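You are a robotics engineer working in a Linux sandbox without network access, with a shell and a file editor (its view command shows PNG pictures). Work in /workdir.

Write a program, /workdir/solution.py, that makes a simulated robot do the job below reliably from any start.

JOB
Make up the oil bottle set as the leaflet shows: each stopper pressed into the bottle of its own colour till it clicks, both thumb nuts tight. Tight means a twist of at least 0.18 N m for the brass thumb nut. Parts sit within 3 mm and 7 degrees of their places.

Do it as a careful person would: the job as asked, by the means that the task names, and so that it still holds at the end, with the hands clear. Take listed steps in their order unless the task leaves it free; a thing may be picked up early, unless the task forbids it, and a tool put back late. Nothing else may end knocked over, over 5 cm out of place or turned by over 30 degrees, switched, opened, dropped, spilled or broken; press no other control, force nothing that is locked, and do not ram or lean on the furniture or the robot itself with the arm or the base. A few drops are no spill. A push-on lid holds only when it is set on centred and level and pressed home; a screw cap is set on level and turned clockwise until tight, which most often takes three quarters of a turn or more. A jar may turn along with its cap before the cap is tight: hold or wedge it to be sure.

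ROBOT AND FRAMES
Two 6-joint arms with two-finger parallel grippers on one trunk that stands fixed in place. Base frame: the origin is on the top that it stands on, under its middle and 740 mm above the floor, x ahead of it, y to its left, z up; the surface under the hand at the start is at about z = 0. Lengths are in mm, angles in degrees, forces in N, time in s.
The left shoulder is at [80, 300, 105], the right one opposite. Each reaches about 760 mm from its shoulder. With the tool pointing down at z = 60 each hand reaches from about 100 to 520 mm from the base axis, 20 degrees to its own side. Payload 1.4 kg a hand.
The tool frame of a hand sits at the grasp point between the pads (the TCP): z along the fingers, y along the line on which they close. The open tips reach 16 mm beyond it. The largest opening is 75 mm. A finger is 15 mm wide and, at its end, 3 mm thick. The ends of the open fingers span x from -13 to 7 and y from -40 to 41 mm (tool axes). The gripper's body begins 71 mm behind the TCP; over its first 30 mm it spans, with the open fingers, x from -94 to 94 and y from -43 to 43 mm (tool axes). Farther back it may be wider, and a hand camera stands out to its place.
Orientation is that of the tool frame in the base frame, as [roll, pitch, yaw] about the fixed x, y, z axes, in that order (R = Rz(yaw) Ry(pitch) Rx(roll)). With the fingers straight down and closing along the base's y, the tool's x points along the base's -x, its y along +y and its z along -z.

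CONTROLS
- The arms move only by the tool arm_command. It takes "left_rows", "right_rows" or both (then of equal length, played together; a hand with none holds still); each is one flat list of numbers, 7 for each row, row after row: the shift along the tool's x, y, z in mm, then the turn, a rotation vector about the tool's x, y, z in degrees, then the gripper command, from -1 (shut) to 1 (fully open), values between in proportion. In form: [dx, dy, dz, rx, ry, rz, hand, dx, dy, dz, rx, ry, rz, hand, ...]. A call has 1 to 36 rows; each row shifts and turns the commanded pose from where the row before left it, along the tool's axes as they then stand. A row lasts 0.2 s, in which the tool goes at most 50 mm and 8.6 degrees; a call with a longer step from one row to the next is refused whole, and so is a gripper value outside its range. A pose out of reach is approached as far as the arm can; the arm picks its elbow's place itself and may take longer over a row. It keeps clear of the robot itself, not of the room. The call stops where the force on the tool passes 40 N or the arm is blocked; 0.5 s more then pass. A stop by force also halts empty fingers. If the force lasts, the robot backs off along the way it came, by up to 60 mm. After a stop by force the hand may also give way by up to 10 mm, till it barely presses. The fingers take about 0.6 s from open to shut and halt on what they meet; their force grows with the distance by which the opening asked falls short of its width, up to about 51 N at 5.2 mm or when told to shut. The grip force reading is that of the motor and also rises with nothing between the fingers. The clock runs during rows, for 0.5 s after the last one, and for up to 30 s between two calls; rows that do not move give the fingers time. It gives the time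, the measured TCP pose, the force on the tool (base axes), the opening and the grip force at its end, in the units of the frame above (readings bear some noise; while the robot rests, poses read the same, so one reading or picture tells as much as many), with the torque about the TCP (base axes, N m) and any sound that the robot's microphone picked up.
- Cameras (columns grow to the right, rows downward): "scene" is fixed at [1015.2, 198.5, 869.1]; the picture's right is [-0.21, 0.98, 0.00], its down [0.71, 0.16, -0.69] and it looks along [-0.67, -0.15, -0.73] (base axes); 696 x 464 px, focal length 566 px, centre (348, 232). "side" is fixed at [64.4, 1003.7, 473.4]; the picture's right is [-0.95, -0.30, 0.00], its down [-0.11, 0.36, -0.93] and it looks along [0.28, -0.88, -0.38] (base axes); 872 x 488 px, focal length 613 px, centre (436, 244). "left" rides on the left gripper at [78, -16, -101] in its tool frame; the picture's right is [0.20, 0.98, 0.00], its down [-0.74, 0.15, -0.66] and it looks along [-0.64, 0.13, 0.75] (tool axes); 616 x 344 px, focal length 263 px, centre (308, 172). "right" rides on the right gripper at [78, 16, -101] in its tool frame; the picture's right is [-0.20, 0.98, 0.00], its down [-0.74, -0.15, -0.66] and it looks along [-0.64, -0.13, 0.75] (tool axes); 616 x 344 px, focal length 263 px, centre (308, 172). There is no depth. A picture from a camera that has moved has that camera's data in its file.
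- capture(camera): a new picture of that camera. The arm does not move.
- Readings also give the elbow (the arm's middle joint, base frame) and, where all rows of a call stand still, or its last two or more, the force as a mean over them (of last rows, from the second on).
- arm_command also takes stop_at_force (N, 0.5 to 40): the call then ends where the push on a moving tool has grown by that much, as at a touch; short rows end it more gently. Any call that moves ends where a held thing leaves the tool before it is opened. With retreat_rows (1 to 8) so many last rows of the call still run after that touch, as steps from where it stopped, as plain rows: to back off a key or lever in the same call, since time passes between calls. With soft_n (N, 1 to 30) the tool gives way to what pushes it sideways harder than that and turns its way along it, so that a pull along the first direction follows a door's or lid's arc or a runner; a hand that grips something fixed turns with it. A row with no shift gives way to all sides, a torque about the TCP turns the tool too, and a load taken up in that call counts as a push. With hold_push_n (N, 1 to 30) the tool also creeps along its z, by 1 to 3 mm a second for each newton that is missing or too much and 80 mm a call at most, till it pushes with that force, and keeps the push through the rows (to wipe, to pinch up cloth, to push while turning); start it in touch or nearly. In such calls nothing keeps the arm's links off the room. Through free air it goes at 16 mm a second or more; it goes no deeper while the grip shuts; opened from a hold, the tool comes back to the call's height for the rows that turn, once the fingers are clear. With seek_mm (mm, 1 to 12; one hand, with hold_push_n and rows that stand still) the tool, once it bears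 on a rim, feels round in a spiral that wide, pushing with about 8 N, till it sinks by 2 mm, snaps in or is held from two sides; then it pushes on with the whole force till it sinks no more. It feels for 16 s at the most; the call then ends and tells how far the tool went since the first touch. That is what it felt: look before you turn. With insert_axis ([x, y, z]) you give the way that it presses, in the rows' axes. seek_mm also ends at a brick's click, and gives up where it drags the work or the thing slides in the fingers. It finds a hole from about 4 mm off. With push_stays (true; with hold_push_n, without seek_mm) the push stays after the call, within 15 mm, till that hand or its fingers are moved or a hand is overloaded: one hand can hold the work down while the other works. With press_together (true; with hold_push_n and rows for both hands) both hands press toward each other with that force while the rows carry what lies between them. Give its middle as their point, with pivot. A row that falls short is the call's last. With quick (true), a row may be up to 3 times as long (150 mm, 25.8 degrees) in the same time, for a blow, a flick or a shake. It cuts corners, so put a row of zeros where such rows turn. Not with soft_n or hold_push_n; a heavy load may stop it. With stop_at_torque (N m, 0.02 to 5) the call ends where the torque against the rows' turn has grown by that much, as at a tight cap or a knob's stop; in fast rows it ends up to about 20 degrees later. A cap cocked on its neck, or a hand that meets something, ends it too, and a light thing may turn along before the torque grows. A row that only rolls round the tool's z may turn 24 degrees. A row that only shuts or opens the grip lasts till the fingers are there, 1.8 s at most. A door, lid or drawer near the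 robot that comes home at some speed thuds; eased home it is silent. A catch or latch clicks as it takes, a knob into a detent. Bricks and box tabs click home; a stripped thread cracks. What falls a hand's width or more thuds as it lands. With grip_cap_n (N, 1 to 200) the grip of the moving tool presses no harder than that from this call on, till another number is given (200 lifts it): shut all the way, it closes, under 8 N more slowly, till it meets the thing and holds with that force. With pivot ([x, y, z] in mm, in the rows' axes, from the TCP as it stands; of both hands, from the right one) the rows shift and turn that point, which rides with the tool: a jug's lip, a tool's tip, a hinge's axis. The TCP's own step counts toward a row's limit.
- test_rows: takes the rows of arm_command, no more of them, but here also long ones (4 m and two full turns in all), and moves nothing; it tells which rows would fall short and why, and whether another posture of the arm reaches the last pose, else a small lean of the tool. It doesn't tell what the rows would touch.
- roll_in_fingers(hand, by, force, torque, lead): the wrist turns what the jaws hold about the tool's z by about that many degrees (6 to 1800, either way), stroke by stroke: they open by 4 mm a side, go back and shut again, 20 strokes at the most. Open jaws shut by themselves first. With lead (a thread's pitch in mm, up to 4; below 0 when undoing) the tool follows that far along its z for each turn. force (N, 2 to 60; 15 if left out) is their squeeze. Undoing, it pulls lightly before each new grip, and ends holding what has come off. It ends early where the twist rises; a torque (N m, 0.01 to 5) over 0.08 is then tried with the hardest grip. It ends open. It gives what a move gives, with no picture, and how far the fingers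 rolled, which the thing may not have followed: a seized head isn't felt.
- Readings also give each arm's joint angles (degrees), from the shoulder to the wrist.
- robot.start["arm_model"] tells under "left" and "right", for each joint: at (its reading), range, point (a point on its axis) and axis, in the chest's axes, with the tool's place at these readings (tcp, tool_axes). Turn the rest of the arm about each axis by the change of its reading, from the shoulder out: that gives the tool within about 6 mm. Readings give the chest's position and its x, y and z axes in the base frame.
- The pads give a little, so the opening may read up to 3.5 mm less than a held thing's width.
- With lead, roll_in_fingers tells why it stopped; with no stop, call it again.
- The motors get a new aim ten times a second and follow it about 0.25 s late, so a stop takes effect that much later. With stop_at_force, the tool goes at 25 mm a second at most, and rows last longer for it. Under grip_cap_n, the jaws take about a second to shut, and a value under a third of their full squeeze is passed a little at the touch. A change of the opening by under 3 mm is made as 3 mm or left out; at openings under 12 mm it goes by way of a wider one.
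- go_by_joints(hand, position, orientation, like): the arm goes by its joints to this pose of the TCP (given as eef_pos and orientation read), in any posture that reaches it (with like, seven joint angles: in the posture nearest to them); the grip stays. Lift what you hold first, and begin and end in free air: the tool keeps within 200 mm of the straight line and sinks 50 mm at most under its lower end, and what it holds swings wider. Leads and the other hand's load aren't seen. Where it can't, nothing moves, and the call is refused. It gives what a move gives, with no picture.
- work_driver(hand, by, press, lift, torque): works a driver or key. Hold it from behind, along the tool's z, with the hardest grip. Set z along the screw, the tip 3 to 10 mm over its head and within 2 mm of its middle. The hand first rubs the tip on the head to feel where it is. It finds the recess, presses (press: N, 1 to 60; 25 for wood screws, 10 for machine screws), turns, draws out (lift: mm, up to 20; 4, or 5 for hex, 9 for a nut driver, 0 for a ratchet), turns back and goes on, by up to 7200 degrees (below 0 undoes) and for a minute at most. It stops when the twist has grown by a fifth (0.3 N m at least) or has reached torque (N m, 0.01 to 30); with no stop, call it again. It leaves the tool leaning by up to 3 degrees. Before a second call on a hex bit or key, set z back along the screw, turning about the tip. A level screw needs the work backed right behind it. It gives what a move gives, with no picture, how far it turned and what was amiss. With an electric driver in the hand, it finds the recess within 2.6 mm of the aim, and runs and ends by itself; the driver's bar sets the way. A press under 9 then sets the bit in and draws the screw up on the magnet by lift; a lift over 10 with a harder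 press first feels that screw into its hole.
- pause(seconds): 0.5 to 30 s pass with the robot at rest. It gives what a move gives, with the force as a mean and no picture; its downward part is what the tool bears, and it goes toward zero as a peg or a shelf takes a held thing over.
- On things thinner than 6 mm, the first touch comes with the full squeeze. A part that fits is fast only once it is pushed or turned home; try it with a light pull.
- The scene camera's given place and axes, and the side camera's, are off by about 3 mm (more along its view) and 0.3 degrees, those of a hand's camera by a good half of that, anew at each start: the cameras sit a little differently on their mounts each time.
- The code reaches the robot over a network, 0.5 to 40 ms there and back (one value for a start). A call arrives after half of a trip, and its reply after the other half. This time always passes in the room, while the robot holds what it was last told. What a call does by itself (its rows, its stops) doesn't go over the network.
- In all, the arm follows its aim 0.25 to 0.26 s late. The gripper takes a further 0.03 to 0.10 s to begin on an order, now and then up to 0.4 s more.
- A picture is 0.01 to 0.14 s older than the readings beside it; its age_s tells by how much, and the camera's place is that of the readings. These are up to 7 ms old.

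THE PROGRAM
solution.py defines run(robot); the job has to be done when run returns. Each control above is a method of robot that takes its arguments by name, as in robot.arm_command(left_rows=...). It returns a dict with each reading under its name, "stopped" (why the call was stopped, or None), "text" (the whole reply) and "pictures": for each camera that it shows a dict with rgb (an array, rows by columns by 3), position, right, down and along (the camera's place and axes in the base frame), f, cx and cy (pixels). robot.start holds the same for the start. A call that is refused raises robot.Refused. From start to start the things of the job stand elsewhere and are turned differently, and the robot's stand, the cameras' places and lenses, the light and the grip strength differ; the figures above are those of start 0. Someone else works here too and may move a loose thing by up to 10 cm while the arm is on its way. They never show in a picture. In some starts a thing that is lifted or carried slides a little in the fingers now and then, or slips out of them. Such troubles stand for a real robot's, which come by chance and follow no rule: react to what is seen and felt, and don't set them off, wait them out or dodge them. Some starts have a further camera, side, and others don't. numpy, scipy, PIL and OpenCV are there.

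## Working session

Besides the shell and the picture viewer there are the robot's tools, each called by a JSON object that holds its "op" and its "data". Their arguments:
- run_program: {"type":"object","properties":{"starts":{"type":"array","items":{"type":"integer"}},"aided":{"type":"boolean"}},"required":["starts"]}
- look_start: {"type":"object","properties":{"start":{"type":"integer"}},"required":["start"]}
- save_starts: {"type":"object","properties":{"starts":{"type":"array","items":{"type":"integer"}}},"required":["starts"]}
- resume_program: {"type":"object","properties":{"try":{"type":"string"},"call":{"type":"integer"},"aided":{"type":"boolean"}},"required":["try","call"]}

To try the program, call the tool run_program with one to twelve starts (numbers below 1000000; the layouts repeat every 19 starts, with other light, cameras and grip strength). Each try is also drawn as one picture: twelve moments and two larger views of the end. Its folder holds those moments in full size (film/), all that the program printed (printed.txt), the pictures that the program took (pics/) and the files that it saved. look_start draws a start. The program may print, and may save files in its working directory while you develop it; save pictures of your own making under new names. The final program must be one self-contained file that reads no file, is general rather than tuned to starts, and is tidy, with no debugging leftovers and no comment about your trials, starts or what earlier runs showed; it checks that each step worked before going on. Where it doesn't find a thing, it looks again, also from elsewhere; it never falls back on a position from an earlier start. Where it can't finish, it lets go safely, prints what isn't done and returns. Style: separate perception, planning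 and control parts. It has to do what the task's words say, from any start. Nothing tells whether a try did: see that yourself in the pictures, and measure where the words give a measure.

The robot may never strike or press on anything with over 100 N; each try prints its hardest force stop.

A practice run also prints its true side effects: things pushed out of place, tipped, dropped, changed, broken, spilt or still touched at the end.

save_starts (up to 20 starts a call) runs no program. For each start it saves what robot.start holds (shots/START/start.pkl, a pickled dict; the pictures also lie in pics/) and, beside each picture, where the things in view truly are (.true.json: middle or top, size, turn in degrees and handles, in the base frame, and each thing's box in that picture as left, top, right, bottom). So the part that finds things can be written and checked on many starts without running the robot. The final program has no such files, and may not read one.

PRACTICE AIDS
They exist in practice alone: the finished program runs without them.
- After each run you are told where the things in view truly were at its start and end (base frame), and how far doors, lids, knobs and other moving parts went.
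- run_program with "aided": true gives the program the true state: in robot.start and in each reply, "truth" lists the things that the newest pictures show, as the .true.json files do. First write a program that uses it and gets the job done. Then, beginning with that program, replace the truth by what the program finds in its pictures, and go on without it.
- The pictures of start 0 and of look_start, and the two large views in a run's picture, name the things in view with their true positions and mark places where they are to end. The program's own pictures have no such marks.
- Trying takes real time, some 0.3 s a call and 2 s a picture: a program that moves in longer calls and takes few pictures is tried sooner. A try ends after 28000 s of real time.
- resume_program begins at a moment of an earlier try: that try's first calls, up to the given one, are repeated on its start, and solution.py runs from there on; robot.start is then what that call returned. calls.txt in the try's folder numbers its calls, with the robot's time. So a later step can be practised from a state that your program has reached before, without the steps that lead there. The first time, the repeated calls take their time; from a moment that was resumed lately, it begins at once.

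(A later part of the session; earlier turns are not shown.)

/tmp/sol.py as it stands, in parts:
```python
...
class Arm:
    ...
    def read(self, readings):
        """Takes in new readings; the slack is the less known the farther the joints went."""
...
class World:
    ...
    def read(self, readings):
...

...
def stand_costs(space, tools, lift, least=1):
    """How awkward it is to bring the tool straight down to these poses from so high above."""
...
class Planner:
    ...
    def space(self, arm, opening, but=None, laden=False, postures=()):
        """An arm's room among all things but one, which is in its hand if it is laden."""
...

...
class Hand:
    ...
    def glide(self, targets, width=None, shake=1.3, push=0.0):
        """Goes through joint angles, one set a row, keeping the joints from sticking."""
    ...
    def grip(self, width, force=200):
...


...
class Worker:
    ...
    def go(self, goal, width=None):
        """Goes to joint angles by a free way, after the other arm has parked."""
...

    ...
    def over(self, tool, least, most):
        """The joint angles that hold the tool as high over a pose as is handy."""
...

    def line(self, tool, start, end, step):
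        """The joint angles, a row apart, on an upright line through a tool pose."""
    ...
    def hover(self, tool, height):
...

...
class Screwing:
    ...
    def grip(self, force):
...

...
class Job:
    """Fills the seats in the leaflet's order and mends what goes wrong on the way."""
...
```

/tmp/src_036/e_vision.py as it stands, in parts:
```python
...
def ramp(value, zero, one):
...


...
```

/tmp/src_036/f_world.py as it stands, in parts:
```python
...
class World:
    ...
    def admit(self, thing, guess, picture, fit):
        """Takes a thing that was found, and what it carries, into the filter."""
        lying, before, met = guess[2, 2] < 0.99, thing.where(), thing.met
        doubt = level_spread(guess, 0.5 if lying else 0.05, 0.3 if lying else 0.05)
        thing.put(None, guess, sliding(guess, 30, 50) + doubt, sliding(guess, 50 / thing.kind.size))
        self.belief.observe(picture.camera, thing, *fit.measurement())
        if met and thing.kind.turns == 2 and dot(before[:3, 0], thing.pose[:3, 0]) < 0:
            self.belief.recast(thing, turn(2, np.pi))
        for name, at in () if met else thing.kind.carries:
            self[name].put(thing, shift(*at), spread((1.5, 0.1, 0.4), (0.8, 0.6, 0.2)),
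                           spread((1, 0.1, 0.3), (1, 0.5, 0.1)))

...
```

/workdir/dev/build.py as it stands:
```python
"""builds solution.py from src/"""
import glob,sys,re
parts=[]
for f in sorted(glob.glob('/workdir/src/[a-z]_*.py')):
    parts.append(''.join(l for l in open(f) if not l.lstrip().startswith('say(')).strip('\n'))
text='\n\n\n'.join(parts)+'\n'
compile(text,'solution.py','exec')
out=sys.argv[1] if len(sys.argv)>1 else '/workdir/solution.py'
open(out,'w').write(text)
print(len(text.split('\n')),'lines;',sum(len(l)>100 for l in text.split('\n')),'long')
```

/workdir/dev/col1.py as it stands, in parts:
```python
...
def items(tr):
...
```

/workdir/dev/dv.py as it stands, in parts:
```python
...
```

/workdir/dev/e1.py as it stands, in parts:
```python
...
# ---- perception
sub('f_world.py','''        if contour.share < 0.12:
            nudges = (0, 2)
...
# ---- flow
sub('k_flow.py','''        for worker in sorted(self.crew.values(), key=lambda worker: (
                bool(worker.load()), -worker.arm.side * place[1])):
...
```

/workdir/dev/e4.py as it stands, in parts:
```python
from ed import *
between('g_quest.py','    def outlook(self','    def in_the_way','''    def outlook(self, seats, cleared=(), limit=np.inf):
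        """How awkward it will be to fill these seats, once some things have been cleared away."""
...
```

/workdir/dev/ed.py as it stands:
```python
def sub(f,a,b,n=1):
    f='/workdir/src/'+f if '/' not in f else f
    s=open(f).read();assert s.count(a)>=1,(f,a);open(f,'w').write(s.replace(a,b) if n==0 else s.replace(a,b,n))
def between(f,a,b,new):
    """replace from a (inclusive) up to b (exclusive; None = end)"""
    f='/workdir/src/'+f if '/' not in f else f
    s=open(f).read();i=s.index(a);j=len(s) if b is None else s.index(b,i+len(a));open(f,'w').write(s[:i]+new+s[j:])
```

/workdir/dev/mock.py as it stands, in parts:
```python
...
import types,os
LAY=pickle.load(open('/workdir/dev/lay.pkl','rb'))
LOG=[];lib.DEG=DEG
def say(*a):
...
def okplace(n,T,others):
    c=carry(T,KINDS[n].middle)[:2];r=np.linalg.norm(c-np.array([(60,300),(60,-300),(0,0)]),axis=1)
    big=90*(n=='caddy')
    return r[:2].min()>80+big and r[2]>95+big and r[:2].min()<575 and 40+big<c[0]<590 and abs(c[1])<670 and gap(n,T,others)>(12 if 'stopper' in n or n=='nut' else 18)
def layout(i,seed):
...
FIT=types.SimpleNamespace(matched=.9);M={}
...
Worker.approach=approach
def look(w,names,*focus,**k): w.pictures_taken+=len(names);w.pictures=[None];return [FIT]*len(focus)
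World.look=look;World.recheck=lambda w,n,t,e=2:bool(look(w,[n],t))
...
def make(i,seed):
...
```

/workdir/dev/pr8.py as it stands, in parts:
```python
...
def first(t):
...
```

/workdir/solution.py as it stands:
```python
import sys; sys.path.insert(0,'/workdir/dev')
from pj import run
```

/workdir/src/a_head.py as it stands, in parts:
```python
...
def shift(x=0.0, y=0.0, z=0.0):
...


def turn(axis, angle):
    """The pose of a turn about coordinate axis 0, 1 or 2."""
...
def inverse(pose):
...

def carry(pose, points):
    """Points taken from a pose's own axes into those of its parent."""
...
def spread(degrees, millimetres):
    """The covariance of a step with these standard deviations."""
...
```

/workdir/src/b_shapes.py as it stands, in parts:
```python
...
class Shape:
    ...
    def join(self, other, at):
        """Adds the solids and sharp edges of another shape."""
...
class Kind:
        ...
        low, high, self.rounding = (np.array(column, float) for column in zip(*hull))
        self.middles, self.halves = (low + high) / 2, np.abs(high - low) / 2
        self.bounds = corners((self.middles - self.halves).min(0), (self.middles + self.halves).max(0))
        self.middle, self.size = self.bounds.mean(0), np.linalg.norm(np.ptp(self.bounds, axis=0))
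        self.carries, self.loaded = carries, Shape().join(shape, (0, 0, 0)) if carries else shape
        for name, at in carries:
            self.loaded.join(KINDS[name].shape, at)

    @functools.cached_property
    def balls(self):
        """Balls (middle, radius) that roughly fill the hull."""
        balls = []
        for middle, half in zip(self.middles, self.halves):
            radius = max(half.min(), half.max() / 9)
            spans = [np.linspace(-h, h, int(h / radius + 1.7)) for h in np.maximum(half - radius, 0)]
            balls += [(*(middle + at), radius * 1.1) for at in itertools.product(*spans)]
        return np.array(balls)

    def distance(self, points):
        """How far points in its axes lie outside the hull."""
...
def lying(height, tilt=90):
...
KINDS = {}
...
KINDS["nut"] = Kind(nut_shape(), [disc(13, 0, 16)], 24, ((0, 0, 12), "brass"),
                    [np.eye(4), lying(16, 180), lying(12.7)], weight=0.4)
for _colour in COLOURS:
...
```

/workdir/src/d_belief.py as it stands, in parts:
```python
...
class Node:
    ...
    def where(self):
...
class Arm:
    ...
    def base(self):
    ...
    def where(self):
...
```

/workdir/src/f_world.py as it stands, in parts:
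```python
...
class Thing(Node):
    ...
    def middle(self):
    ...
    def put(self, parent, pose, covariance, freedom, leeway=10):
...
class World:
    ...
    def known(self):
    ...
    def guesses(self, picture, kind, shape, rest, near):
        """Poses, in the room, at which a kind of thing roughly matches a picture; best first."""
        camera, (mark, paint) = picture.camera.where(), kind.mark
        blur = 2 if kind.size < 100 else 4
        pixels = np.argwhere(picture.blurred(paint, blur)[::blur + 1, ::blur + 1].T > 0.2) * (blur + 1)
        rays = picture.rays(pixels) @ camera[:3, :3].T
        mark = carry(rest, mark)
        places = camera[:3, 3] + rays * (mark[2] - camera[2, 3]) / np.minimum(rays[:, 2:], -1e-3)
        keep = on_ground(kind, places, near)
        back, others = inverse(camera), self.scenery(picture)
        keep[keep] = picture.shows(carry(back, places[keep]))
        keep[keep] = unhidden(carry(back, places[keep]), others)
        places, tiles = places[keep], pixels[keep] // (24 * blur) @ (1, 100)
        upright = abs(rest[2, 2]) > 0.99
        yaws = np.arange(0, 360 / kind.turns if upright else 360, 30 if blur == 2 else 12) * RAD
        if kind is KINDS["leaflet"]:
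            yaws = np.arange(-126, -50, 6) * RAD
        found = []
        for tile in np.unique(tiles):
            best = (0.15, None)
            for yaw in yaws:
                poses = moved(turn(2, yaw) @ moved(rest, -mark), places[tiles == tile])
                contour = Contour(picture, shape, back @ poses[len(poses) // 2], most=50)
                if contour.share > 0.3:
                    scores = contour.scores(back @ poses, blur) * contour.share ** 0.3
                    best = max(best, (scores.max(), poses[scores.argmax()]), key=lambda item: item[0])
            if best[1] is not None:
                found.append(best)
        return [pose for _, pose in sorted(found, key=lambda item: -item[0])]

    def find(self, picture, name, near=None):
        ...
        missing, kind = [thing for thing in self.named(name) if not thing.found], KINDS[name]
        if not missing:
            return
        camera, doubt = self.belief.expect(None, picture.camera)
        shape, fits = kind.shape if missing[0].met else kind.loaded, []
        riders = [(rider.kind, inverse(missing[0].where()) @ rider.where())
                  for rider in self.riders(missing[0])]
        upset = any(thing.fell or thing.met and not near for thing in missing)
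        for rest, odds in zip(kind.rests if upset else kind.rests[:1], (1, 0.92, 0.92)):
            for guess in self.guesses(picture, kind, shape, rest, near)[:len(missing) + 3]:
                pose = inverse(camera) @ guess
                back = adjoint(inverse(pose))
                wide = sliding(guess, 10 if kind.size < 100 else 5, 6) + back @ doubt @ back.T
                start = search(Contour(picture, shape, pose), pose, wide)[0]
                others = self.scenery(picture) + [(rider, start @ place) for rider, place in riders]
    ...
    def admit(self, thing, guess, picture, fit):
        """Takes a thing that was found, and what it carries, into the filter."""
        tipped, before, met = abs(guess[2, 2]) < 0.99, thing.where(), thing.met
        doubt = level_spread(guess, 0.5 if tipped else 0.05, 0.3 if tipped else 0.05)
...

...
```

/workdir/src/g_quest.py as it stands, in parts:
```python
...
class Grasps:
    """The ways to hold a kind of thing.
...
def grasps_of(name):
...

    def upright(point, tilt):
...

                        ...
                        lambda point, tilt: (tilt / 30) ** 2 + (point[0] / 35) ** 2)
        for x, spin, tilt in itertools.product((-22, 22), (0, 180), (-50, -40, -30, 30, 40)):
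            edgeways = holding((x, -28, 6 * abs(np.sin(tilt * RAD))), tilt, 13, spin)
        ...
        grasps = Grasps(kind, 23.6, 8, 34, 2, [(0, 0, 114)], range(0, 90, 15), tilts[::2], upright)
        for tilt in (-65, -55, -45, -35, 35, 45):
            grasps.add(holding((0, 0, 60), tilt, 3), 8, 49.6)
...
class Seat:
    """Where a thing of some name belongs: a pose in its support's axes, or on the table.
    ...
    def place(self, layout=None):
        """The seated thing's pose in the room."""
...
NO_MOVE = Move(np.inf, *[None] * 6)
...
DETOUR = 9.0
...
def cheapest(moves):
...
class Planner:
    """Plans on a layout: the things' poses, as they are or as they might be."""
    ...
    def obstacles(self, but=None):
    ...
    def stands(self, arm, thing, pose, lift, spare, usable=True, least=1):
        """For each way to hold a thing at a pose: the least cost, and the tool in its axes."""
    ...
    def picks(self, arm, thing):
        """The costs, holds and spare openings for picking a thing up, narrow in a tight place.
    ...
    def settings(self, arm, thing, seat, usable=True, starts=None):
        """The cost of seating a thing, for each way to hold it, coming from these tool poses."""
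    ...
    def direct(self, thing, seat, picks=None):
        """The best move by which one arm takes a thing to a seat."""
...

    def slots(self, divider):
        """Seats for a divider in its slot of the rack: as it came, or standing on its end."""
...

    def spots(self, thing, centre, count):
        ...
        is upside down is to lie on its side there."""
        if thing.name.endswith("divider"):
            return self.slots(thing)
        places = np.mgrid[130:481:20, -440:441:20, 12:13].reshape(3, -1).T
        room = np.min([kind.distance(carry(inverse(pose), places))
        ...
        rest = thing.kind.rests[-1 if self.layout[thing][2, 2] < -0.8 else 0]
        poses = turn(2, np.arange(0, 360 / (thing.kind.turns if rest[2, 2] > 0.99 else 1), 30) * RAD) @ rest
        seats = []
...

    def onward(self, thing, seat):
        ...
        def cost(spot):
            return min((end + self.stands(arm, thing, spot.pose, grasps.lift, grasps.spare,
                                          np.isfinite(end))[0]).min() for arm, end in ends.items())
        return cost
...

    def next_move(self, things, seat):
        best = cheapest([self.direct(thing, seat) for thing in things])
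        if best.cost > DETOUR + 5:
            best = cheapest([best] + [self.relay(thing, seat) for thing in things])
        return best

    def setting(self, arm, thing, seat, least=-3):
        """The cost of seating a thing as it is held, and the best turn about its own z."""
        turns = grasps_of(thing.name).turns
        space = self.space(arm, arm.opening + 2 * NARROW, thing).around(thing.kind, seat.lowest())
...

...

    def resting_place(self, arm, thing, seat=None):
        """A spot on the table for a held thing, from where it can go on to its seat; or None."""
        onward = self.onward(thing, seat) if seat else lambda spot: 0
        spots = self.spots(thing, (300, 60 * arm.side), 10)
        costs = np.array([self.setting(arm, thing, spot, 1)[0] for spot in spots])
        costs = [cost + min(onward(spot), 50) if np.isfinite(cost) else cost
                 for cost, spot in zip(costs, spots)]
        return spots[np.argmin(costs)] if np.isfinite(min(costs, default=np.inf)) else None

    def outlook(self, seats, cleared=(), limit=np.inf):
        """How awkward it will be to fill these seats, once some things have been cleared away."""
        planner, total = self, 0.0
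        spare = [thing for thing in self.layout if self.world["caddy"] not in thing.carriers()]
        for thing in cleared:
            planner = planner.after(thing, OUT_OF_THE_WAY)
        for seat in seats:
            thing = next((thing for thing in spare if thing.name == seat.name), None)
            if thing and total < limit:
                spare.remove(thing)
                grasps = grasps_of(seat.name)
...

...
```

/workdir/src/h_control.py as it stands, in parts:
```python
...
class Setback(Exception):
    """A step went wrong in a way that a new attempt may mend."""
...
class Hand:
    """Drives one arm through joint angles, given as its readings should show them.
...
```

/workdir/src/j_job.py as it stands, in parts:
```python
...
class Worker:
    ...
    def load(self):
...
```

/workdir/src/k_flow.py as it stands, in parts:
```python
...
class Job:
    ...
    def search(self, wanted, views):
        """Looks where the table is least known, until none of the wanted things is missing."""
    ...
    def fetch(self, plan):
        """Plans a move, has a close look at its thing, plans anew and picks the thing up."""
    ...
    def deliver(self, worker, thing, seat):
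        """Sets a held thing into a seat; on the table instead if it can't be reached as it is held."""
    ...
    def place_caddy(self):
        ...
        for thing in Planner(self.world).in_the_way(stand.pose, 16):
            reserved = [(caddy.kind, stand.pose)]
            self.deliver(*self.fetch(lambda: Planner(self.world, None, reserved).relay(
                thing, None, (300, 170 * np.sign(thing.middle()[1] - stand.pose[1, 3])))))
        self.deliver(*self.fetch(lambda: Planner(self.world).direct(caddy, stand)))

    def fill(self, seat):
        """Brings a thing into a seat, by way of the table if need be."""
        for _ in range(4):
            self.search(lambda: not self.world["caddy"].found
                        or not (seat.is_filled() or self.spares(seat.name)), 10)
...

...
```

View /workdir/v/a.jpg

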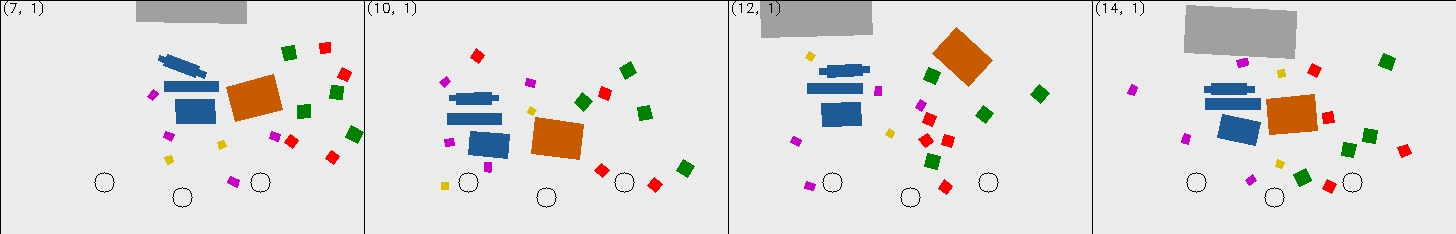

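```bash
cd /workdir; cat > dev/nb.py <<'E'
from mock import *
def dist(c): return np.linalg.norm(np.maximum(np.abs(np.abs(c[:2]-(60,0))-(0,300))-(36,104),0))
R=sorted((round(dist(T[:3,3])),i,n,T[:2,3].round().tolist()) for i in range(19) for n,T in LAY[i] if n.split()[-1] in('bottle','collar','nut','stopper'))
for r in R[:9]: print(r)
job=make(0,0);w=job.world
for name in ('collar','nut','white stopper','white bottle'):
    t=w[name];print(name)
    for x in (200,170,150,135,120,90,60,30,0,-30):
        row=[]
        for y in (80,110,140,170,200,240,300,360,400,430,460,500):
            if dist(np.array([x,y]))<t.kind.halves[0,0]+3: row.append('  ##');continue
            cs=[]
            for yaw in (0,60,120,180,240,300) if 'stopper' in name else (0,):
                Pn=Planner(w,{t:shift(x,y)@turn(2,yaw*RAD)@t.kind.rests[0]});cs.append(min(Pn.picks(a,t)[0].min() for a in Pn.arms))
            row.append('%4.0f'%max(cs) if np.isfinite(max(cs)) else '  -%d'%np.isinf(cs).sum())
        print('%4d'%x,''.join(row))
E
time python dev/nb.py
```

```text
(15, 10, 'collar', [110.0, -410.0])
(23, 9, 'nut', [83.0, 173.0])
(34, 4, 'collar', [43.0, -162.0])
(36, 3, 'black stopper', [104.0, 161.0])
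(37, 16, 'collar', [113.0, -437.0])
(42, 13, 'collar', [117.0, -440.0])
(43, 12, 'black stopper', [139.0, 327.0])
(44, 15, 'green stopper', [103.0, 152.0])
(45, 9, 'nut', [141.0, 380.0])
collar
 200    1   1   1   1   1   1   1   1   1   1   1   1
 170    1   1   1   1   1   2   2   2   1   1   1   1
 150    1   1   1   1   1   2   2   2   1   1   1   1
 135    1   1   1   1   2   2   6   5   2   1   1   1
 120    1   1   1   1   2   2  -1  -1   2   1   1   1
  90    1   1   1   2  ##  ##  ##  ##  ##   2   1   1
  60    2   2   1   7  ##  ##  ##  ##  ##   2   1   1
  30   -1   2   1  -1  ##  ##  ##  ##  ##   2   1   1
   0   12   2   1   2   2  -1  -1  -1   2   1   1   1
 -30    7   2   2   2   2   2   6  10   2   1   1   1
nut
 200    1   1   1   1   1   1   1   1   1   1   1   1
 170    1   1   1   1   1   1   1   1   1   1   1   1
 150    1   1   1   1   1   1   1   1   1   1   1   1
 135    1   1   1   1   1   1   5   4   1   1   1   1
 120    1   1   1   1   1   1  -1  -1   1   1   1   1
  90    1   1   1   1  ##  ##  ##  ##  ##   1   1   1
  60    1   1   1   2  ##  ##  ##  ##  ##   1   1   1
  30   13   1   1   8  ##  ##  ##  ##  ##   1   1   1
   0    8   1   1   1   1  -1  -1  -1   1   1   1   1
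 -30    5   1   1   1   1   1   5   2   1   1   1   1
white stopper
 200    3   3   4   4   4   4   4   4   4   4   4   4
 170    3   3   4   4   4   6   6   6   4   4   4   4
 150    4   3   4   4   4   6  12   6   4   4   4   4
 135    4   4   4   4   6  10  22  12   6   4   4   4
 120    4   4   4   5  -1  -2  -5  -2  -1   5   4   4
  90    6   4   4  -1  ##  ##  ##  ##  ##  -1   4   4
  60   13   7   6  -2  ##  ##  ##  ##  ##  -2   4   4
  30   -4   8   6  -1  ##  ##  ##  ##  ##  -1   4   4
   0   -3   6   6  11  -1  -2  -6  -3  -1   5   4   4
 -30   -2   6   6   4   4   8  -2   9   6   4   4   4
white bottle
 200    0   0   0   0   0   0   1   0   0   0   0   0
 170    0   0   0   0   0   1   1   1   0   0   0   0
 150    0   0   0   0   1   2   5   1   1   0   0   0
 135    0   0   0   0   1   2  -1   3   1   0   0   0
 120    0   0   0   0  ##  ##  ##  ##  ##   1   0   0
  90    0   0   0  ##  ##  ##  ##  ##  ##  ##   0   0
  60    1   1   1  ##  ##  ##  ##  ##  ##  ##   0   0
  30    6   1   1  ##  ##  ##  ##  ##  ##  ##   0   0
   0    6   1   1   1  ##  ##  ##  ##  ##   0   0   0
 -30    6   1   0   0   1   3  -1   2   1   0   0   0
real	1m5.289s
user	1m3.164s
sys	0m1.556s
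```

```bash
cd /workdir; python - <<'E'
import sys; sys.path.insert(0,'/workdir/dev')
from ed import *
sub('/workdir/dev/mock.py',"return r[:2].min()>80+big and","return np.linalg.norm(np.maximum(np.abs(np.abs(c-(60,0))-(0,300))-(36,104),0))>38+big and")
E
cat > dev/mishap.py <<'E'
def mishap(job,*specs):
    todo=dict(zip(specs[::2],specs[1::2]));rnd=np.random.default_rng(len(str(specs)));base=Hand.travel
    def travel(h,path,*a):
        k=job.crew[h.arm];t=k.load();key=t and next((n for n in todo if n in t.name),None)
        if not key: return base(h,path,*a)
        w=job.world;others=[(o.name,o.where()) for o in w.known() if o is not t and o.parent is None];rest=t.kind.rests[todo.pop(key)]
        for r in np.arange(10,300,.5):
            T=shift(*(t.middle()[:2]+rnd.normal(size=2)*r))@turn(2,rnd.uniform(0,6.3))@rest
            if okplace(t.name,T,others): break
        M['hidden'][t]=T;h.arm.opening=0;k.width=50;say('DROP',t.name,T[:3,3]);h.width=0;raise Setback('dropped')
    Hand.travel=travel
    _send=Hand.send
    def send(h,j,width=None,**o):
        k=job.crew[h.arm];gone=k.load() in M['hidden'];r=_send(h,j,width,**o)
        if gone: h.arm.opening=0
        return r
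    Hand.send=send
E
time python dev/mock.py "[(i,0,'pale',0,'dark',0,'green bottle',1,'nut',1,'collar',1) for i in (1,2,5,8)]"; grep -A4 -E "DROP" /tmp/mock/1_0_pale*.txt | cut -c1-130
```

```text
(1, 0, 'pale', 0, 'dark', 0, 'green bottle', 1, 'nut', 1, 'collar', 1) FAIL pale divider 80s 6min moves 8 worst 62 {'winding': 1, 'dropped': 1, "the pale divider isn't in the fingers": 6}
(2, 0, 'pale', 0, 'dark', 0, 'green bottle', 1, 'nut', 1, 'collar', 1) FAIL pale divider 78s 6min moves 8 worst 61 {'dropped': 1, "the pale divider isn't in the fingers": 6}
(5, 0, 'pale', 0, 'dark', 0, 'green bottle', 1, 'nut', 1, 'collar', 1) FAIL pale divider 66s 5min moves 7 worst 60 {'dropped': 1, "the pale divider isn't in the fingers": 6}
(8, 0, 'pale', 0, 'dark', 0, 'green bottle', 1, 'nut', 1, 'collar', 1) FAIL pale divider 65s 6min moves 8 worst 41 {'dropped': 1, "the pale divider isn't in the fingers": 6}
DROP pale divider [241 287 3]
SETBACK dropped
== pale divider left 17.1 to caddy [0 0 9] hold [0 0 0 -37 0 56]
SETBACK the pale divider isn't in the fingers
== pale divider left 26.1 to caddy [0 0 9] hold [0 0 0 -37 0 56]
real	2m29.533s
user	4m44.396s
sys	0m6.089s
```

```bash
cd /workdir; python - <<'E'
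import sys; sys.path.insert(0,'/workdir/dev')
from ed import *
sub('/workdir/dev/mock.py',"return [FIT]*len(focus)","return [t not in M['hidden'] and FIT for t in focus]")
E
time python dev/mock.py "[(i,0,'pale',0,'dark',0,'green bottle',1,'nut',1,'collar',1) for i in (1,2,5,8)]"; grep -A5 -E "DROP" /tmp/mock/1_0_pale*.txt | cut -c1-130
```

```text
(1, 0, 'pale', 0, 'dark', 0, 'green bottle', 1, 'nut', 1, 'collar', 1) FAIL pale divider 71s 4min moves 2 worst 8 {'winding': 1, 'dropped': 1, "the pale divider isn't where it was": 1, 'no way found to take the next part to its place': 5}
(2, 0, 'pale', 0, 'dark', 0, 'green bottle', 1, 'nut', 1, 'collar', 1) FAIL pale divider 70s 4min moves 2 worst 8 {'dropped': 1, "the pale divider isn't where it was": 1, 'no way found to take the next part to its place': 5}
(5, 0, 'pale', 0, 'dark', 0, 'green bottle', 1, 'nut', 1, 'collar', 1) FAIL pale divider 64s 3min moves 1 worst 8 {'dropped': 1, "the pale divider isn't where it was": 1, 'no way found to take the next part to its place': 5}
(8, 0, 'pale', 0, 'dark', 0, 'green bottle', 1, 'nut', 1, 'collar', 1) FAIL pale divider 65s 4min moves 2 worst 8 {'dropped': 1, "the pale divider isn't where it was": 1, 'no way found to take the next part to its place': 5}
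DROP pale divider [241 287 3]
SETBACK dropped
SETBACK the pale divider isn't where it was
SETBACK no way found to take the next part to its place
SETBACK no way found to take the next part to its place
SETBACK no way found to take the next part to its place
real	2m19.010s
user	4m25.443s
sys	0m6.069s
```

```bash
cd /workdir; cat > dev/fl.py <<'E'
from mock import *
job=make(2,0);w=job.world;t=w['pale divider'];t.put(None,shift(200,-50)@turn(2,.5)@t.kind.rests[0],spread(1,1),spread(1,1));w['caddy'].pose=shift(400,-100)
Pn=Planner(w);g=grasps_of(t.name);print(len(g.tools))
for a in Pn.arms:
    print(a.name,Pn.picks(a,t)[0][-20:].round())
    for s in Pn.slots(t): print('  ',Pn.settings(a,t,s)[-20:].round(), carry(s.pose,t.kind.bounds).min(0),carry(s.pose,t.kind.bounds).max(0))
E
python dev/fl.py
```

```text
170
left [inf  9.  4. inf inf inf inf inf inf inf inf  5.  5. inf inf inf inf inf  6. inf]
   [inf inf inf inf inf inf inf inf inf inf inf inf inf inf inf inf inf inf inf inf] [-61.5 -27.    6. ] [ 61.5 -21.   62. ]
   [inf inf inf  5.  0. inf inf inf inf inf inf inf inf  0.  0. inf inf inf inf inf] [-53. -27.   6.] [  3. -21. 129.]
   [inf inf inf inf inf inf inf inf  0.  0. inf inf inf inf inf inf inf inf  5.  0.] [-53. -27.   6.] [  3. -21. 129.]
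   [inf inf inf inf  0. inf inf inf inf inf inf inf inf  0.  0. inf inf inf inf inf] [ -3. -27.   6.] [ 53. -21. 129.]
   [inf inf inf inf inf inf inf inf  0.  0. inf inf inf inf inf inf inf inf inf  0.] [ -3. -27.   6.] [ 53. -21. 129.]
right [inf  4.  4. 19. inf inf inf inf inf inf inf  4.  5. inf inf inf inf inf inf inf]
   [inf inf inf inf inf inf inf inf inf inf inf inf inf inf inf inf inf inf inf inf] [-61.5 -27.    6. ] [ 61.5 -21.   62. ]
   [inf inf inf inf inf inf inf inf inf inf inf inf inf inf inf inf inf inf inf inf] [-53. -27.   6.] [  3. -21. 129.]
   [inf inf inf inf inf inf inf inf inf inf inf inf inf inf inf inf inf inf inf inf] [-53. -27.   6.] [  3. -21. 129.]
   [inf inf inf  3. inf  9. inf inf inf inf inf inf inf inf inf inf inf inf inf inf] [ -3. -27.   6.] [ 53. -21. 129.]
   [inf inf inf inf inf inf inf inf inf inf  9. inf inf inf inf inf inf inf  3. inf] [ -3. -27.   6.] [ 53. -21. 129.]
```

```bash
cd /workdir; python - <<'E'
import sys; sys.path.insert(0,'/workdir/dev')
from ed import *
sub('g_quest.py',"""        if thing.name.endswith("divider"):
            return self.slots(thing)
""","""        if thing.name.endswith("divider") and not self.lies_flat(thing):
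            return self.slots(thing)
""")
sub('g_quest.py',"    def slots(self, divider):",'''    def lies_flat(self, thing):
        return thing.name.endswith("divider") and abs(self.layout[thing][2, 1]) > 0.5

    def slots(self, divider):''')
sub('g_quest.py',"""            return min((end + self.stands(arm, thing, spot.pose, grasps.lift, grasps.spare,
""","""            return min((end + self.stands(arm, thing, spot.place(), grasps.lift, grasps.spare,
""")
sub('g_quest.py',"""    def next_move(self, things, seat):
""",'''    def next_move(self, things, seat):
        """The best move that brings one of some things to a seat, or nearer to it.  A divider that
        lies flat can only be taken by its edges, and has to be stood in the rack first."""
        if self.lies_flat(things[0]):
            onward = self.onward(things[0], seat)
            seat = min(self.slots(things[0])[1:], key=lambda slot: onward(slot) + min(
                self.settings(arm, things[0], slot)[grasps_of(slot.name).widths > 9].min()
                for arm in self.arms))
''')
E
time python dev/mock.py "[(i,0,'pale',0,'dark',0,'green bottle',1,'nut',1,'collar',1) for i in (1,2,5,8)]"; grep -A5 -E "DROP" /tmp/mock/1_0_pale*.txt | cut -c1-130
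```

```text
(1, 0, 'pale', 0, 'dark', 0, 'green bottle', 1, 'nut', 1, 'collar', 1) FAIL pale divider 79s 5min moves 3 worst 12 {'winding': 2, 'dropped': 1, "the pale divider isn't where it was": 1, 'no way found to take the next part to its place': 5}
(2, 0, 'pale', 0, 'dark', 0, 'green bottle', 1, 'nut', 1, 'collar', 1) FAIL collar 107s 21min moves 19 worst 31 {'dropped': 4, "the pale divider isn't where it was": 1, 'winding': 1, "the dark divider isn't where it was": 1, 'no way found to take the next part to its place': 7}
(5, 0, 'pale', 0, 'dark', 0, 'green bottle', 1, 'nut', 1, 'collar', 1) FAIL pale divider 66s 4min moves 2 worst 8 {'dropped': 1, "the pale divider isn't where it was": 1, 'no way found to take the next part to its place': 5}
(8, 0, 'pale', 0, 'dark', 0, 'green bottle', 1, 'nut', 1, 'collar', 1) FAIL pale divider 70s 4min moves 2 worst 8 {'dropped': 1, "the pale divider isn't where it was": 1, 'no way found to take the next part to its place': 5}
DROP pale divider [241 287 3]
SETBACK dropped
SETBACK the pale divider isn't where it was
== pale divider left 12.4 to rack [-53 -24 68] hold [-88 24 -24 -16 12 28]
SETBACK no way found to take the next part to its place
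winding 9 4
real	3m0.274s
user	5m15.589s
sys	0m7.264s
```

```bash
cd /workdir; python - <<'E'
import sys; sys.path.insert(0,'/workdir/dev')
from ed import *
between('g_quest.py',"    def lies_flat(","    def setting(self",'''    def slots(self, divider):
        """Seats for a divider in its slot of the rack: as it came, or standing on its end."""
        slot, on_end = shift(*dict(KINDS["rack"].carries)[divider.name]), shift(-28) @ lying(61.5)
        poses = [shift(x) @ turn(2, yaw) @ on_end for x in (-25, 25) for yaw in (0, np.pi)]
        return [Seat(divider.name, self.world["rack"], slot @ pose, [14], 0.6)
                for pose in [np.eye(4), *poses]]

    def spots(self, thing, rest, centre=(300, 0), count=10):
        """Free seats on the table for a thing that rests so, well apart, those near a place first."""
        places = np.mgrid[130:481:20, -440:441:20, 12:13].reshape(3, -1).T
        room = np.min([kind.distance(carry(inverse(pose), places))
                       for kind, pose in self.obstacles(thing) + self.reserved], 0)
        room -= np.linalg.norm(carry(rest, thing.kind.bounds)[:, :2], axis=1).max()
        feet = cdist(places[:, :2], [(60, 300), (60, -300), (-60, 0)]).min(1)
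        costs = np.linalg.norm(places[:, :2] - centre, axis=1) / 60 + 14 * np.exp(-room / 22)
        costs[(room < 12) | (feet < 190)] = np.inf
        poses = turn(2, np.arange(0, thing.kind.period(rest), 30) * RAD) @ rest
        seats = []
        while len(seats) < count * len(poses) and np.isfinite(costs.min()):
            place = places[costs.argmin()]
            costs += 4 * ramp(np.linalg.norm(places - place, axis=1), 110, 0) + 9 * (places == place).all(1)
            seats += [Seat(thing.name, None, shift(*place[:2]) @ pose) for pose in poses]
        return seats

    def stages(self, thing, **where):
        """Seats at which a thing may stop on its way: as it usually rests, or on its side if it is
        upside down."""
        if thing.name.endswith("divider"):
            return self.slots(thing)
        return self.spots(thing, thing.kind.rests[-1 if self.layout[thing][2, 2] < -0.8 else 0], **where)

    def onward(self, thing, seats, further=lambda seat: 0):
        """A function that tells the cost of taking a thing from a stage to the best of some seats,
        and further from there."""
        grasps, tolls = grasps_of(thing.name), [further(seat) for seat in seats]
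        ends = {arm: np.min([self.settings(arm, thing, seat) + toll for seat, toll in zip(seats, tolls)], 0)
                for arm in self.arms}

        def cost(stage):
            return min((end + grasps.costs + self.stands(arm, thing, stage.place(), grasps.lift,
                                                         grasps.spare, np.isfinite(end))[0]).min()
                       for arm, end in ends.items())
        return cost

    def relay(self, thing, stages, onward=lambda stage: 0):
        """The best move that sets a thing down at one of some stages, and its cost from there on."""
        picks, best = {arm: self.picks(arm, thing) for arm in self.arms}, NO_MOVE
        least = min(costs.min() for costs, _, _ in picks.values())
        for k, stage in enumerate(stages if np.isfinite(least) else ()):
            if k > 0.3 * len(stages) and best.cost < least + DETOUR + 13:
                break
            move = self.direct(thing, stage, picks)
            cost = move.cost + DETOUR + 3 * k / len(stages)
            if cost < best.cost:
                best = cheapest([best, move._replace(cost=cost + onward(stage))])
        return best

    def turn_round(self, thing, seat):
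        """The best move that lays a fallen thing down as it lies, but so that it can be stood up."""
        rest = max(thing.kind.rests, key=lambda rest: rest[2, 2] * self.layout[thing][2, 2]
                   - abs(rest[2, 2]) / 2)
        stages = self.stages(thing, count=2)
        if not stages:
            return NO_MOVE
        onward = self.onward(thing, stages, self.onward(thing, [seat]))
        return self.relay(thing, self.spots(thing, rest), onward)

    def next_move(self, things, seat):
        """The best move that brings one of some things to a seat, or nearer to it.  A divider that
        lies flat can only be taken by its edges, and has to go back into the rack first."""
        if seat.name.endswith("divider") and abs(self.layout[things[0]][2, 1]) > 0.5:
            seat = self.slots(things[0])[0]
        best = cheapest([self.direct(thing, seat) for thing in things])
        if best.cost > DETOUR + 5:
            best = cheapest([best] + [self.relay(thing, self.stages(thing), self.onward(thing, [seat]))
                                      for thing in things])
        if not np.isfinite(best.cost):
            best = cheapest([self.turn_round(thing, seat) for thing in things])
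        return best

''')
between('g_quest.py',"    def resting_place(","    def outlook(",'''    def resting_place(self, arm, thing, seat=None):
        """A stage for a held thing, from where it can go on to its seat; or None."""
        onward = self.onward(thing, [seat]) if seat else lambda stage: 0
        others = [self.spots(thing, rest, count=3) for rest in thing.kind.rests]
        for stages in [self.stages(thing, centre=(300, 60 * arm.side)), *others]:
            costs = [self.setting(arm, thing, stage, 1)[0] for stage in stages]
            costs = [cost + min(onward(stage), 50) if np.isfinite(cost) else cost
                     for cost, stage in zip(costs, stages)]
            if np.isfinite(min(costs, default=np.inf)):
                return stages[np.argmin(costs)]
        return None

    def clearing(self, thing, stand):
        """The best move that takes a thing out of the way of the caddy's new stand."""
        planner = Planner(self.world, self.layout, [(KINDS["caddy"], stand.pose)])
        side = np.sign(thing.middle()[1] - stand.pose[1, 3])
        return planner.relay(thing, planner.stages(thing, centre=(300, 170 * side)))

''')
sub('k_flow.py',"""            reserved = [(caddy.kind, stand.pose)]
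            self.deliver(*self.fetch(lambda: Planner(self.world, None, reserved).relay(
                thing, None, (300, 170 * np.sign(thing.middle()[1] - stand.pose[1, 3])))))
""","""            self.deliver(*self.fetch(lambda: Planner(self.world).clearing(thing, stand)))
""")
sub('b_shapes.py',"    @functools.cached_property\n    def balls",'''    def period(self, rest):
        """After how many degrees about the upright it looks alike, resting so."""
        return 360 / self.turns if abs(rest[2, 2]) > 0.99 else 360

    @functools.cached_property
    def balls''')
sub('f_world.py',"""        upright = abs(rest[2, 2]) > 0.99
        yaws = np.arange(0, 360 / kind.turns if upright else 360, 30 if blur == 2 else 12) * RAD
""","""        yaws = np.arange(0, kind.period(rest), 30 if blur == 2 else 12) * RAD
""")
sub('k_flow.py',"        for _ in range(4):\n            self.search(lambda: not self","        for _ in range(5):\n            self.search(lambda: not self")
E
time python dev/mock.py "[(i,0,'pale',0,'dark',0,'green bottle',1,'nut',1,'collar',1) for i in (1,2,5,8)]"; grep -A5 -E "DROP" /tmp/mock/1_0_pale*.txt | cut -c1-130
```

```text
(1, 0, 'pale', 0, 'dark', 0, 'green bottle', 1, 'nut', 1, 'collar', 1) FAIL collar 106s 23min moves 20 worst 23 {'winding': 2, 'dropped': 4, "the pale divider isn't where it was": 1, "the dark divider isn't where it was": 1, 'no way found to take the next part to its place': 7}
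(2, 0, 'pale', 0, 'dark', 0, 'green bottle', 1, 'nut', 1, 'collar', 1) FAIL collar 108s 22min moves 19 worst 26 {'dropped': 4, "the pale divider isn't where it was": 1, 'winding': 2, "the dark divider isn't where it was": 1, 'no way found to take the next part to its place': 7}
(5, 0, 'pale', 0, 'dark', 0, 'green bottle', 1, 'nut', 1, 'collar', 1) FAIL nut 113s 35min moves 27 worst 29 {'dropped': 5, "the pale divider isn't where it was": 1, 'winding': 1, "the dark divider isn't where it was": 1, 'no way found to take the next part to its place': 7}
(8, 0, 'pale', 0, 'dark', 0, 'green bottle', 1, 'nut', 1, 'collar', 1) FAIL pale divider 64s 4min moves 2 worst 8 {'dropped': 1, "the pale divider isn't where it was": 1, 'no way found to take the next part to its place': 5}
DROP pale divider [241 287 3]
SETBACK dropped
SETBACK the pale divider isn't where it was
== pale divider left 22.1 to rack [3 -24 68] hold [30 -110 -110 16 12 28]
winding 9 4
== pale divider left 22.0 to rack [0 -24 6] hold [0 -40 0 -25 0 54]
--
DROP dark divider [487 56 2]
SETBACK dropped
SETBACK the dark divider isn't where it was
== dark divider left 23.4 to None [430 40 2] hold [30 110 110 29 12 28]
== dark divider right 17.1 to rack [53 24 68] hold [-88 -24 24 -29 12 28]
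== dark divider left 14.3 to rack [0 24 6] hold [-47 0 174 -22 0 56]
--
DROP green bottle [317 -85 25]
SETBACK dropped
== green bottle left 21.2 to None [350 -80 0] hold [0 -55 0 -3 0 61]
== green bottle left 1.9 to caddy [-30 30 9] hold [8 -29 29 -2 -1 115]
== blue bottle right 1.3 to caddy [30 -30 9] hold [10 18 -59 -0 0 116]
== white bottle right 1.3 to caddy [-30 -30 9] hold [-12 -5 -135 1 1 116]
--
DROP collar [326 -243 20]
SETBACK dropped
== collar right 5.3 to black bottle [0 0 92] hold [-8 8 90 0 0 16]
== collar right 5.2 to green bottle [0 0 92] hold [7 9 -75 0 -0 16]
== collar right 9.1 to blue bottle [0 0 92] hold [-10 -24 -44 -3 3 14]
SETBACK no way found to take the next part to its place
real	3m41.557s
user	6m25.005s
sys	0m6.930s
```

```bash
cd /workdir; python - <<'E'
import sys; sys.path.insert(0,'/workdir/dev')
from ed import *
between('g_quest.py',"""    if sort == "collar":""","""    if sort == "handle":""",'''    if sort == "collar":
        return Grasps(kind, 39.8, 6, 24, 8, [(0, 0, 7.5)], [0], [-100, -85, -70, -60, *tilts], upright)
    if sort == "nut":
        return Grasps(kind, 25, 7, 24, 8, [(0, 0, 11)], [0], [*range(-150, -50, 10), *tilts],
                      lambda point, tilt: (tilt / 50) ** 2)
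''')
E
cat > dev/fl.py <<'E'
from mock import *
job=make(8,0);w=job.world
for name,ri in (('nut',1),('nut',2),('collar',1),('green bottle',1),('pale divider',0)):
    t=w[name];old=(t.parent,t.pose);seat=[s for s in job.seats if s.name==name][0];w['caddy'].pose=shift(330,-20)@turn(2,0)
    if name=='collar': w['black bottle'].put(w['caddy'],job.seats[2].pose,spread(1,1),spread(1,1))
    out=[]
    for xy in ((170,120),(480,-450)):
      for yaw in range(0,360 if ri!=1 or name!='nut' else 1,60):
        t.put(None,shift(*xy)@turn(2,yaw*RAD)@t.kind.rests[ri],spread(1,1),spread(1,1));m=Planner(w).next_move([t],seat)
        out.append('%.0f%s'%(m.cost,'' if m.seat is seat else '>') if m.seat and np.isfinite(m.cost) else 'X%.0f'%min(Planner(w).picks(a,t)[0].min() for a in w.arms.values()))
    print(name,ri,len(grasps_of(name).tools),out,flush=True);t.parent,t.pose=old
E
time python dev/fl.py; grep -h -A1 DROP /tmp/mock/8_0_pale*.txt /tmp/mock/5_0_pale*.txt
```

```text
nut 1 27 ['X12', 'X12']
nut 2 27 ['3', '4', 'X5', '4', 'X6', 'X5', 'X5', '4', 'Xinf', 'Xinf', '6', 'X5']
collar 1 21 ['23', '16', 'X43', '20', 'X38', 'X31', 'X32', '19', 'Xinf', 'Xinf', '27', 'X37']
green bottle 1 60 ['25>', '29>', 'Xinf', '39', 'Xinf', 'Xinf', 'Xinf', 'Xinf', '21>', '20>', 'Xinf', 'Xinf']
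pale divider 0 170 ['X7', 'X4', 'X4', 'X3', 'X4', 'X4', 'X4', 'X4', 'X4', 'X4', 'X3', 'X4']
DROP pale divider [131 473 3]
SETBACK dropped
--
DROP pale divider [251 322 3]
SETBACK dropped
--
DROP dark divider [197 399 2]
SETBACK dropped
--
DROP green bottle [169 93 25]
SETBACK dropped
--
DROP collar [356 -145 20]
SETBACK dropped
--
DROP nut [514 421 16]
SETBACK dropped
real	0m55.593s
user	0m54.474s
sys	0m0.986s
```

```bash
cd /workdir; python - <<'E'
import sys; sys.path.insert(0,'/workdir/dev')
from ed import *
sub('b_shapes.py',"[np.eye(4), lying(16, 180), lying(12.7)]","[np.eye(4), lying(12.7)]")
sub('f_world.py',"(1, 0.92, 0.92)","(1, 0.92)")
sub('f_world.py',"abs(guess[2, 2]) < 0.99","guess[2, 2] < 0.99")
sub('b_shapes.py',"abs(rest[2, 2]) > 0.99","rest[2, 2] > 0.99")
sub('g_quest.py',"[*range(-150, -50, 10), *tilts]","[-100, -85, -70, -60, *tilts]")
sub('g_quest.py',"for tilt in (-65, -55, -45, -35, 35, 45):","for tilt in (-90, -70, -60, -50, -40, 45, 55, 90):")
sub('g_quest.py',"(-50, -40, -30, 30, 40)","(-40, -30, 0, 20, 30, 35)")
between('g_quest.py',"    def stages(","    def onward(",'''    def stages(self, thing, **where):
        """Seats at which a thing may stop on its way."""
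        if thing.name.endswith("divider"):
            return self.slots(thing)
        return self.spots(thing, thing.kind.rests[0], **where)

''')
between('g_quest.py',"        rest = max(thing.kind.rests, key","    def next_move(",'''        first = self.onward(thing, [seat])
        onward = self.onward(thing, [seat, *self.stages(thing, count=2)],
                             lambda stage: 0 if stage is seat else DETOUR + first(stage))
        return self.relay(thing, self.spots(thing, thing.kind.rests[-1]), onward)

''')
E
sed -i "s/(('nut',1),('nut',2),('collar',1),('green bottle',1),('pale divider',0))/(('nut',1),('collar',1),('green bottle',1))/; s/360 if ri!=1 or name!='nut' else 1/360/" dev/fl.py
cat > dev/fl2.py <<'E'
from mock import *
for i in range(19):
    job=make(i,0);w=job.world;out=[]
    for name in ('pale divider','dark divider'):
        t=w[name];t.put(None,shift(200,-50)@turn(2,.5)@t.kind.rests[0],spread(1,1),spread(1,1));Pn=Planner(w);g=grasps_of(name);S_=Pn.slots(t);first=Pn.onward(t,S_[:1])
        tl=np.array([-40,-30,0,20,30,35]*4)
        for s in S_[1:]:
            c=np.min([Pn.settings(a,t,s)[-24:] for a in Pn.arms],0);out.append('%3.0f(%3d)/%3.0f'%(c.min(),tl[c.argmin()],first(s)))
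    print(i,w['rack'].pose[:2,3].round(),*out)
E
python dev/fl2.py & python dev/fl.py; wait
```

```text
nut 1 21 ['3', '4', '18>', '6', '25>', '18>', '18>', '6', 'Xinf', 'Xinf', '10', '18>']
0 [317. 313.]   0( 35)/  2   0( 35)/inf   1( 35)/  3   1( 35)/inf   0( 35)/  2   0( 35)/inf   0( 35)/  3   0( 35)/inf
1 [314. 210.]   0( 35)/inf   0( 35)/  3   0( 35)/inf   0( 35)/  2   0( 35)/inf   0( 35)/  3   0( 35)/inf   0( 35)/  2
2 [322. 269.]   0( 35)/inf   0( 35)/  4   0( 35)/inf   0( 35)/  2   0( 35)/inf   0( 35)/  4   0( 35)/inf   0( 35)/  2
3 [311. 258.]   0( 35)/inf   0( 35)/  3   0( 35)/inf   0( 35)/  2   0( 35)/inf   0( 35)/  3   0( 35)/inf   0( 35)/  2
4 [255. 314.] inf(-40)/inf inf(-40)/  7 inf(-40)/inf inf(-40)/  5   2( 20)/  7   2( 20)/  7   1( 35)/  8   1( 35)/  5
5 [327. 251.]   0( 35)/inf   0( 35)/  4   0( 30)/inf   0( 30)/  3   0( 35)/inf   0( 35)/ 10   0( 35)/inf   0( 35)/  3
6 [315. 474.]   0( 35)/  4   0( 35)/inf   0( 35)/  3   0( 35)/inf   0( 35)/inf   0( 35)/inf   0( 35)/  9   0( 35)/inf
7 [323. -13.]   0( 35)/inf   0( 35)/inf   0( 35)/inf   0( 35)/inf   0( 35)/  7   0( 35)/inf   0( 35)/  6   0( 35)/inf
8 [266. 351.] inf(-40)/ 14 inf(-40)/ 16 inf(-40)/inf inf(-40)/  5   0( 35)/  3   0( 35)/inf   1( 35)/inf   1( 35)/inf
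9 [255. 263.] inf(-40)/  9 inf(-40)/  4 inf(-40)/inf inf(-40)/  5   1( 35)/inf   1( 35)/  4   0( 35)/inf   0( 35)/  3
10 [214. 195.] inf(-40)/inf inf(-40)/  7   0( 35)/inf   0( 35)/  2   1( 35)/inf   1( 35)/  3   0( 35)/inf   0( 35)/  2
11 [298. 234.]   0( 35)/inf   0( 35)/  2   0( 35)/inf   0( 35)/  1   0( 35)/inf   0( 35)/  2   0( 35)/inf   0( 35)/  1
12 [317. 273.]   1( 30)/  5   1( 30)/  6   0( 35)/inf   0( 35)/  3   0( 35)/  6   0( 35)/  4   0( 35)/inf   0( 35)/  3
13 [313.  97.]   0( 35)/inf   0( 35)/  1   0( 35)/inf   0( 35)/  2   0( 35)/inf   0( 35)/  1   0( 35)/inf   0( 35)/  2
14 [268. 129.]   0( 35)/inf   0( 35)/  1   0( 35)/inf   0( 35)/  1   0( 35)/inf   0( 35)/  2   0( 35)/inf   0( 35)/  1
15 [246.  74.] inf(-40)/ 17 inf(-40)/inf   1( 35)/ 18   1( 35)/inf   0( 35)/  7   0( 35)/inf   0( 35)/inf   0( 35)/inf
16 [303. 212.]   0( 35)/inf   0( 35)/  3   0( 35)/inf   0( 35)/  2   0( 35)/inf   0( 35)/  3   0( 35)/inf   0( 35)/  2
17 [174.  62.] inf(-40)/inf inf(-40)/inf inf(-40)/inf inf(-40)/  6 inf(-40)/inf inf(-40)/  5 inf(-40)/inf inf(-40)/  5
18 [316. 248.]   0( 30)/inf   0( 30)/  5   0( 35)/inf   0( 35)/  5   0( 35)/inf   0( 35)/inf   0( 35)/inf   0( 35)/  5
collar 1 21 ['23', '16', '70>', '20', '63>', '57>', '58>', '19', 'Xinf', 'Xinf', '27', '63>']
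green bottle 1 62 ['23>', 'X8', 'Xinf', '39', '56>', 'Xinf', 'Xinf', '38>', '21>', '20>', '24>', 'Xinf']
```

```bash
cd /workdir; cat > dev/exp.py <<'E'
DROPS={'start40':['pale divider','black bottle','green bottle'],'start41':['dark divider','blue bottle','collar']}.get(os.getcwd().split('_')[-1],[])
if DROPS:
    STEPS=[0,1,2,3] if 'pale divider' in DROPS else [0,1,2,3,4,6]
    _deliver=Job.deliver
    def deliver(job,k,t,seat):
        if t.name not in DROPS: return _deliver(job,k,t,seat)
        DROPS.remove(t.name);Pn=Planner(job.world);best=(np.inf,None)
        tip={'divider':turn(0,.45),'bottle':turn(0,.62),'collar':turn(0,1.4)}[t.name.split()[-1]]
        for s in Pn.spots(t,t.kind.rests[-1],count=2):
            for yaw in np.arange(6)*np.pi/3:
                T=shift(*s.pose[:2,3],25)@turn(2,yaw)@tip;tools=T@grasps_of(t.name).turns@inverse(t.pose)
                c=stand_costs(Pn.space(k.arm,60,t),tools,30)
                if c.min()<best[0]-1: best=(c.min(),tools[c.argmin()])
        say('SETBACK test drop',t.name,best[0])
        if best[1] is None: return _deliver(job,k,t,seat)
        k.go(k.over(best[1],30,40));k.hover(best[1],0);k.hand.grip(70);k.hand.glide(k.line(best[1],0,70,10));k.hand.grip(0);k.hand.grip(0)
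        raise Setback('dropped for a test')
    Job.deliver=deliver
E
python dev/mock.py "[(12,0),(10,0)]"; python dev/build.py /tmp/sol.py; python -c "import ast;ast.parse(open('/tmp/sol.py').read())"; rm -rf /tmp/src_037; cp -r src /tmp/src_037; cat dev/sm.py; df -h /workdir | tail -1; free -g | head -2
```

```text
(12, 0) ok 97s 31min moves 21 worst 15 
(10, 0) ok 101s 31min moves 19 worst 21 
3073 lines; 59 long
"""short summary of runs: sm.py RUN"""
import sys,glob,re
for d in sorted(glob.glob('/workdir/runs/'+sys.argv[1]+'*')):
    out=[];last=''
    for l in open(d+'/say.txt'):
        t=l.split(None,3);m=t[3].strip() if len(t)>3 else ''
        if m.startswith('== fasten'): out.append('F'+m.split()[-3][0].upper()+m.split()[-1].split('.')[0])
        elif m.startswith('=='):
            x=re.match(r'== (.*) (left|right) ([\d.]+) to (\w+)',m);out.append('| '+''.join(w[:3] for w in x[1].split())+x[2][0].upper()+('>' if x[4]=='None' else ''))
        elif m.startswith('gate'):
            x=m.split()
            if float(x[4])>=float(x[1])-4: out.append('b')
        elif m.startswith('pressed') and 'snap' in m: out.append('s'+m.split()[1])
        elif m.startswith('released'): out.append('unseen(%s)'%t[2])
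        elif m.startswith('SETBACK'): out.append('{%s%s %s}'%(t[1],t[2],m[8:]))
        elif m.startswith(('heard: t','heard: c','search','stand')) or 'out of reach' in m: out.append('<%s %s>'%(t[1],'cut:'+re.sub(r'.*?row \d+: ','',m)[:40] if 'out of reach' in m else m[:70]))
        if last.startswith('twist') and not m.startswith('twist'): out.append('T'+last.split()[3])
        last=m
    print(d.split('/')[-1],t[0]+'s',' '.join(out))
/dev/vda        252G  8.8G   73G  11% /
               total        used        free      shared  buff/cache   available
Mem:               3           0           3           0           0           3
```

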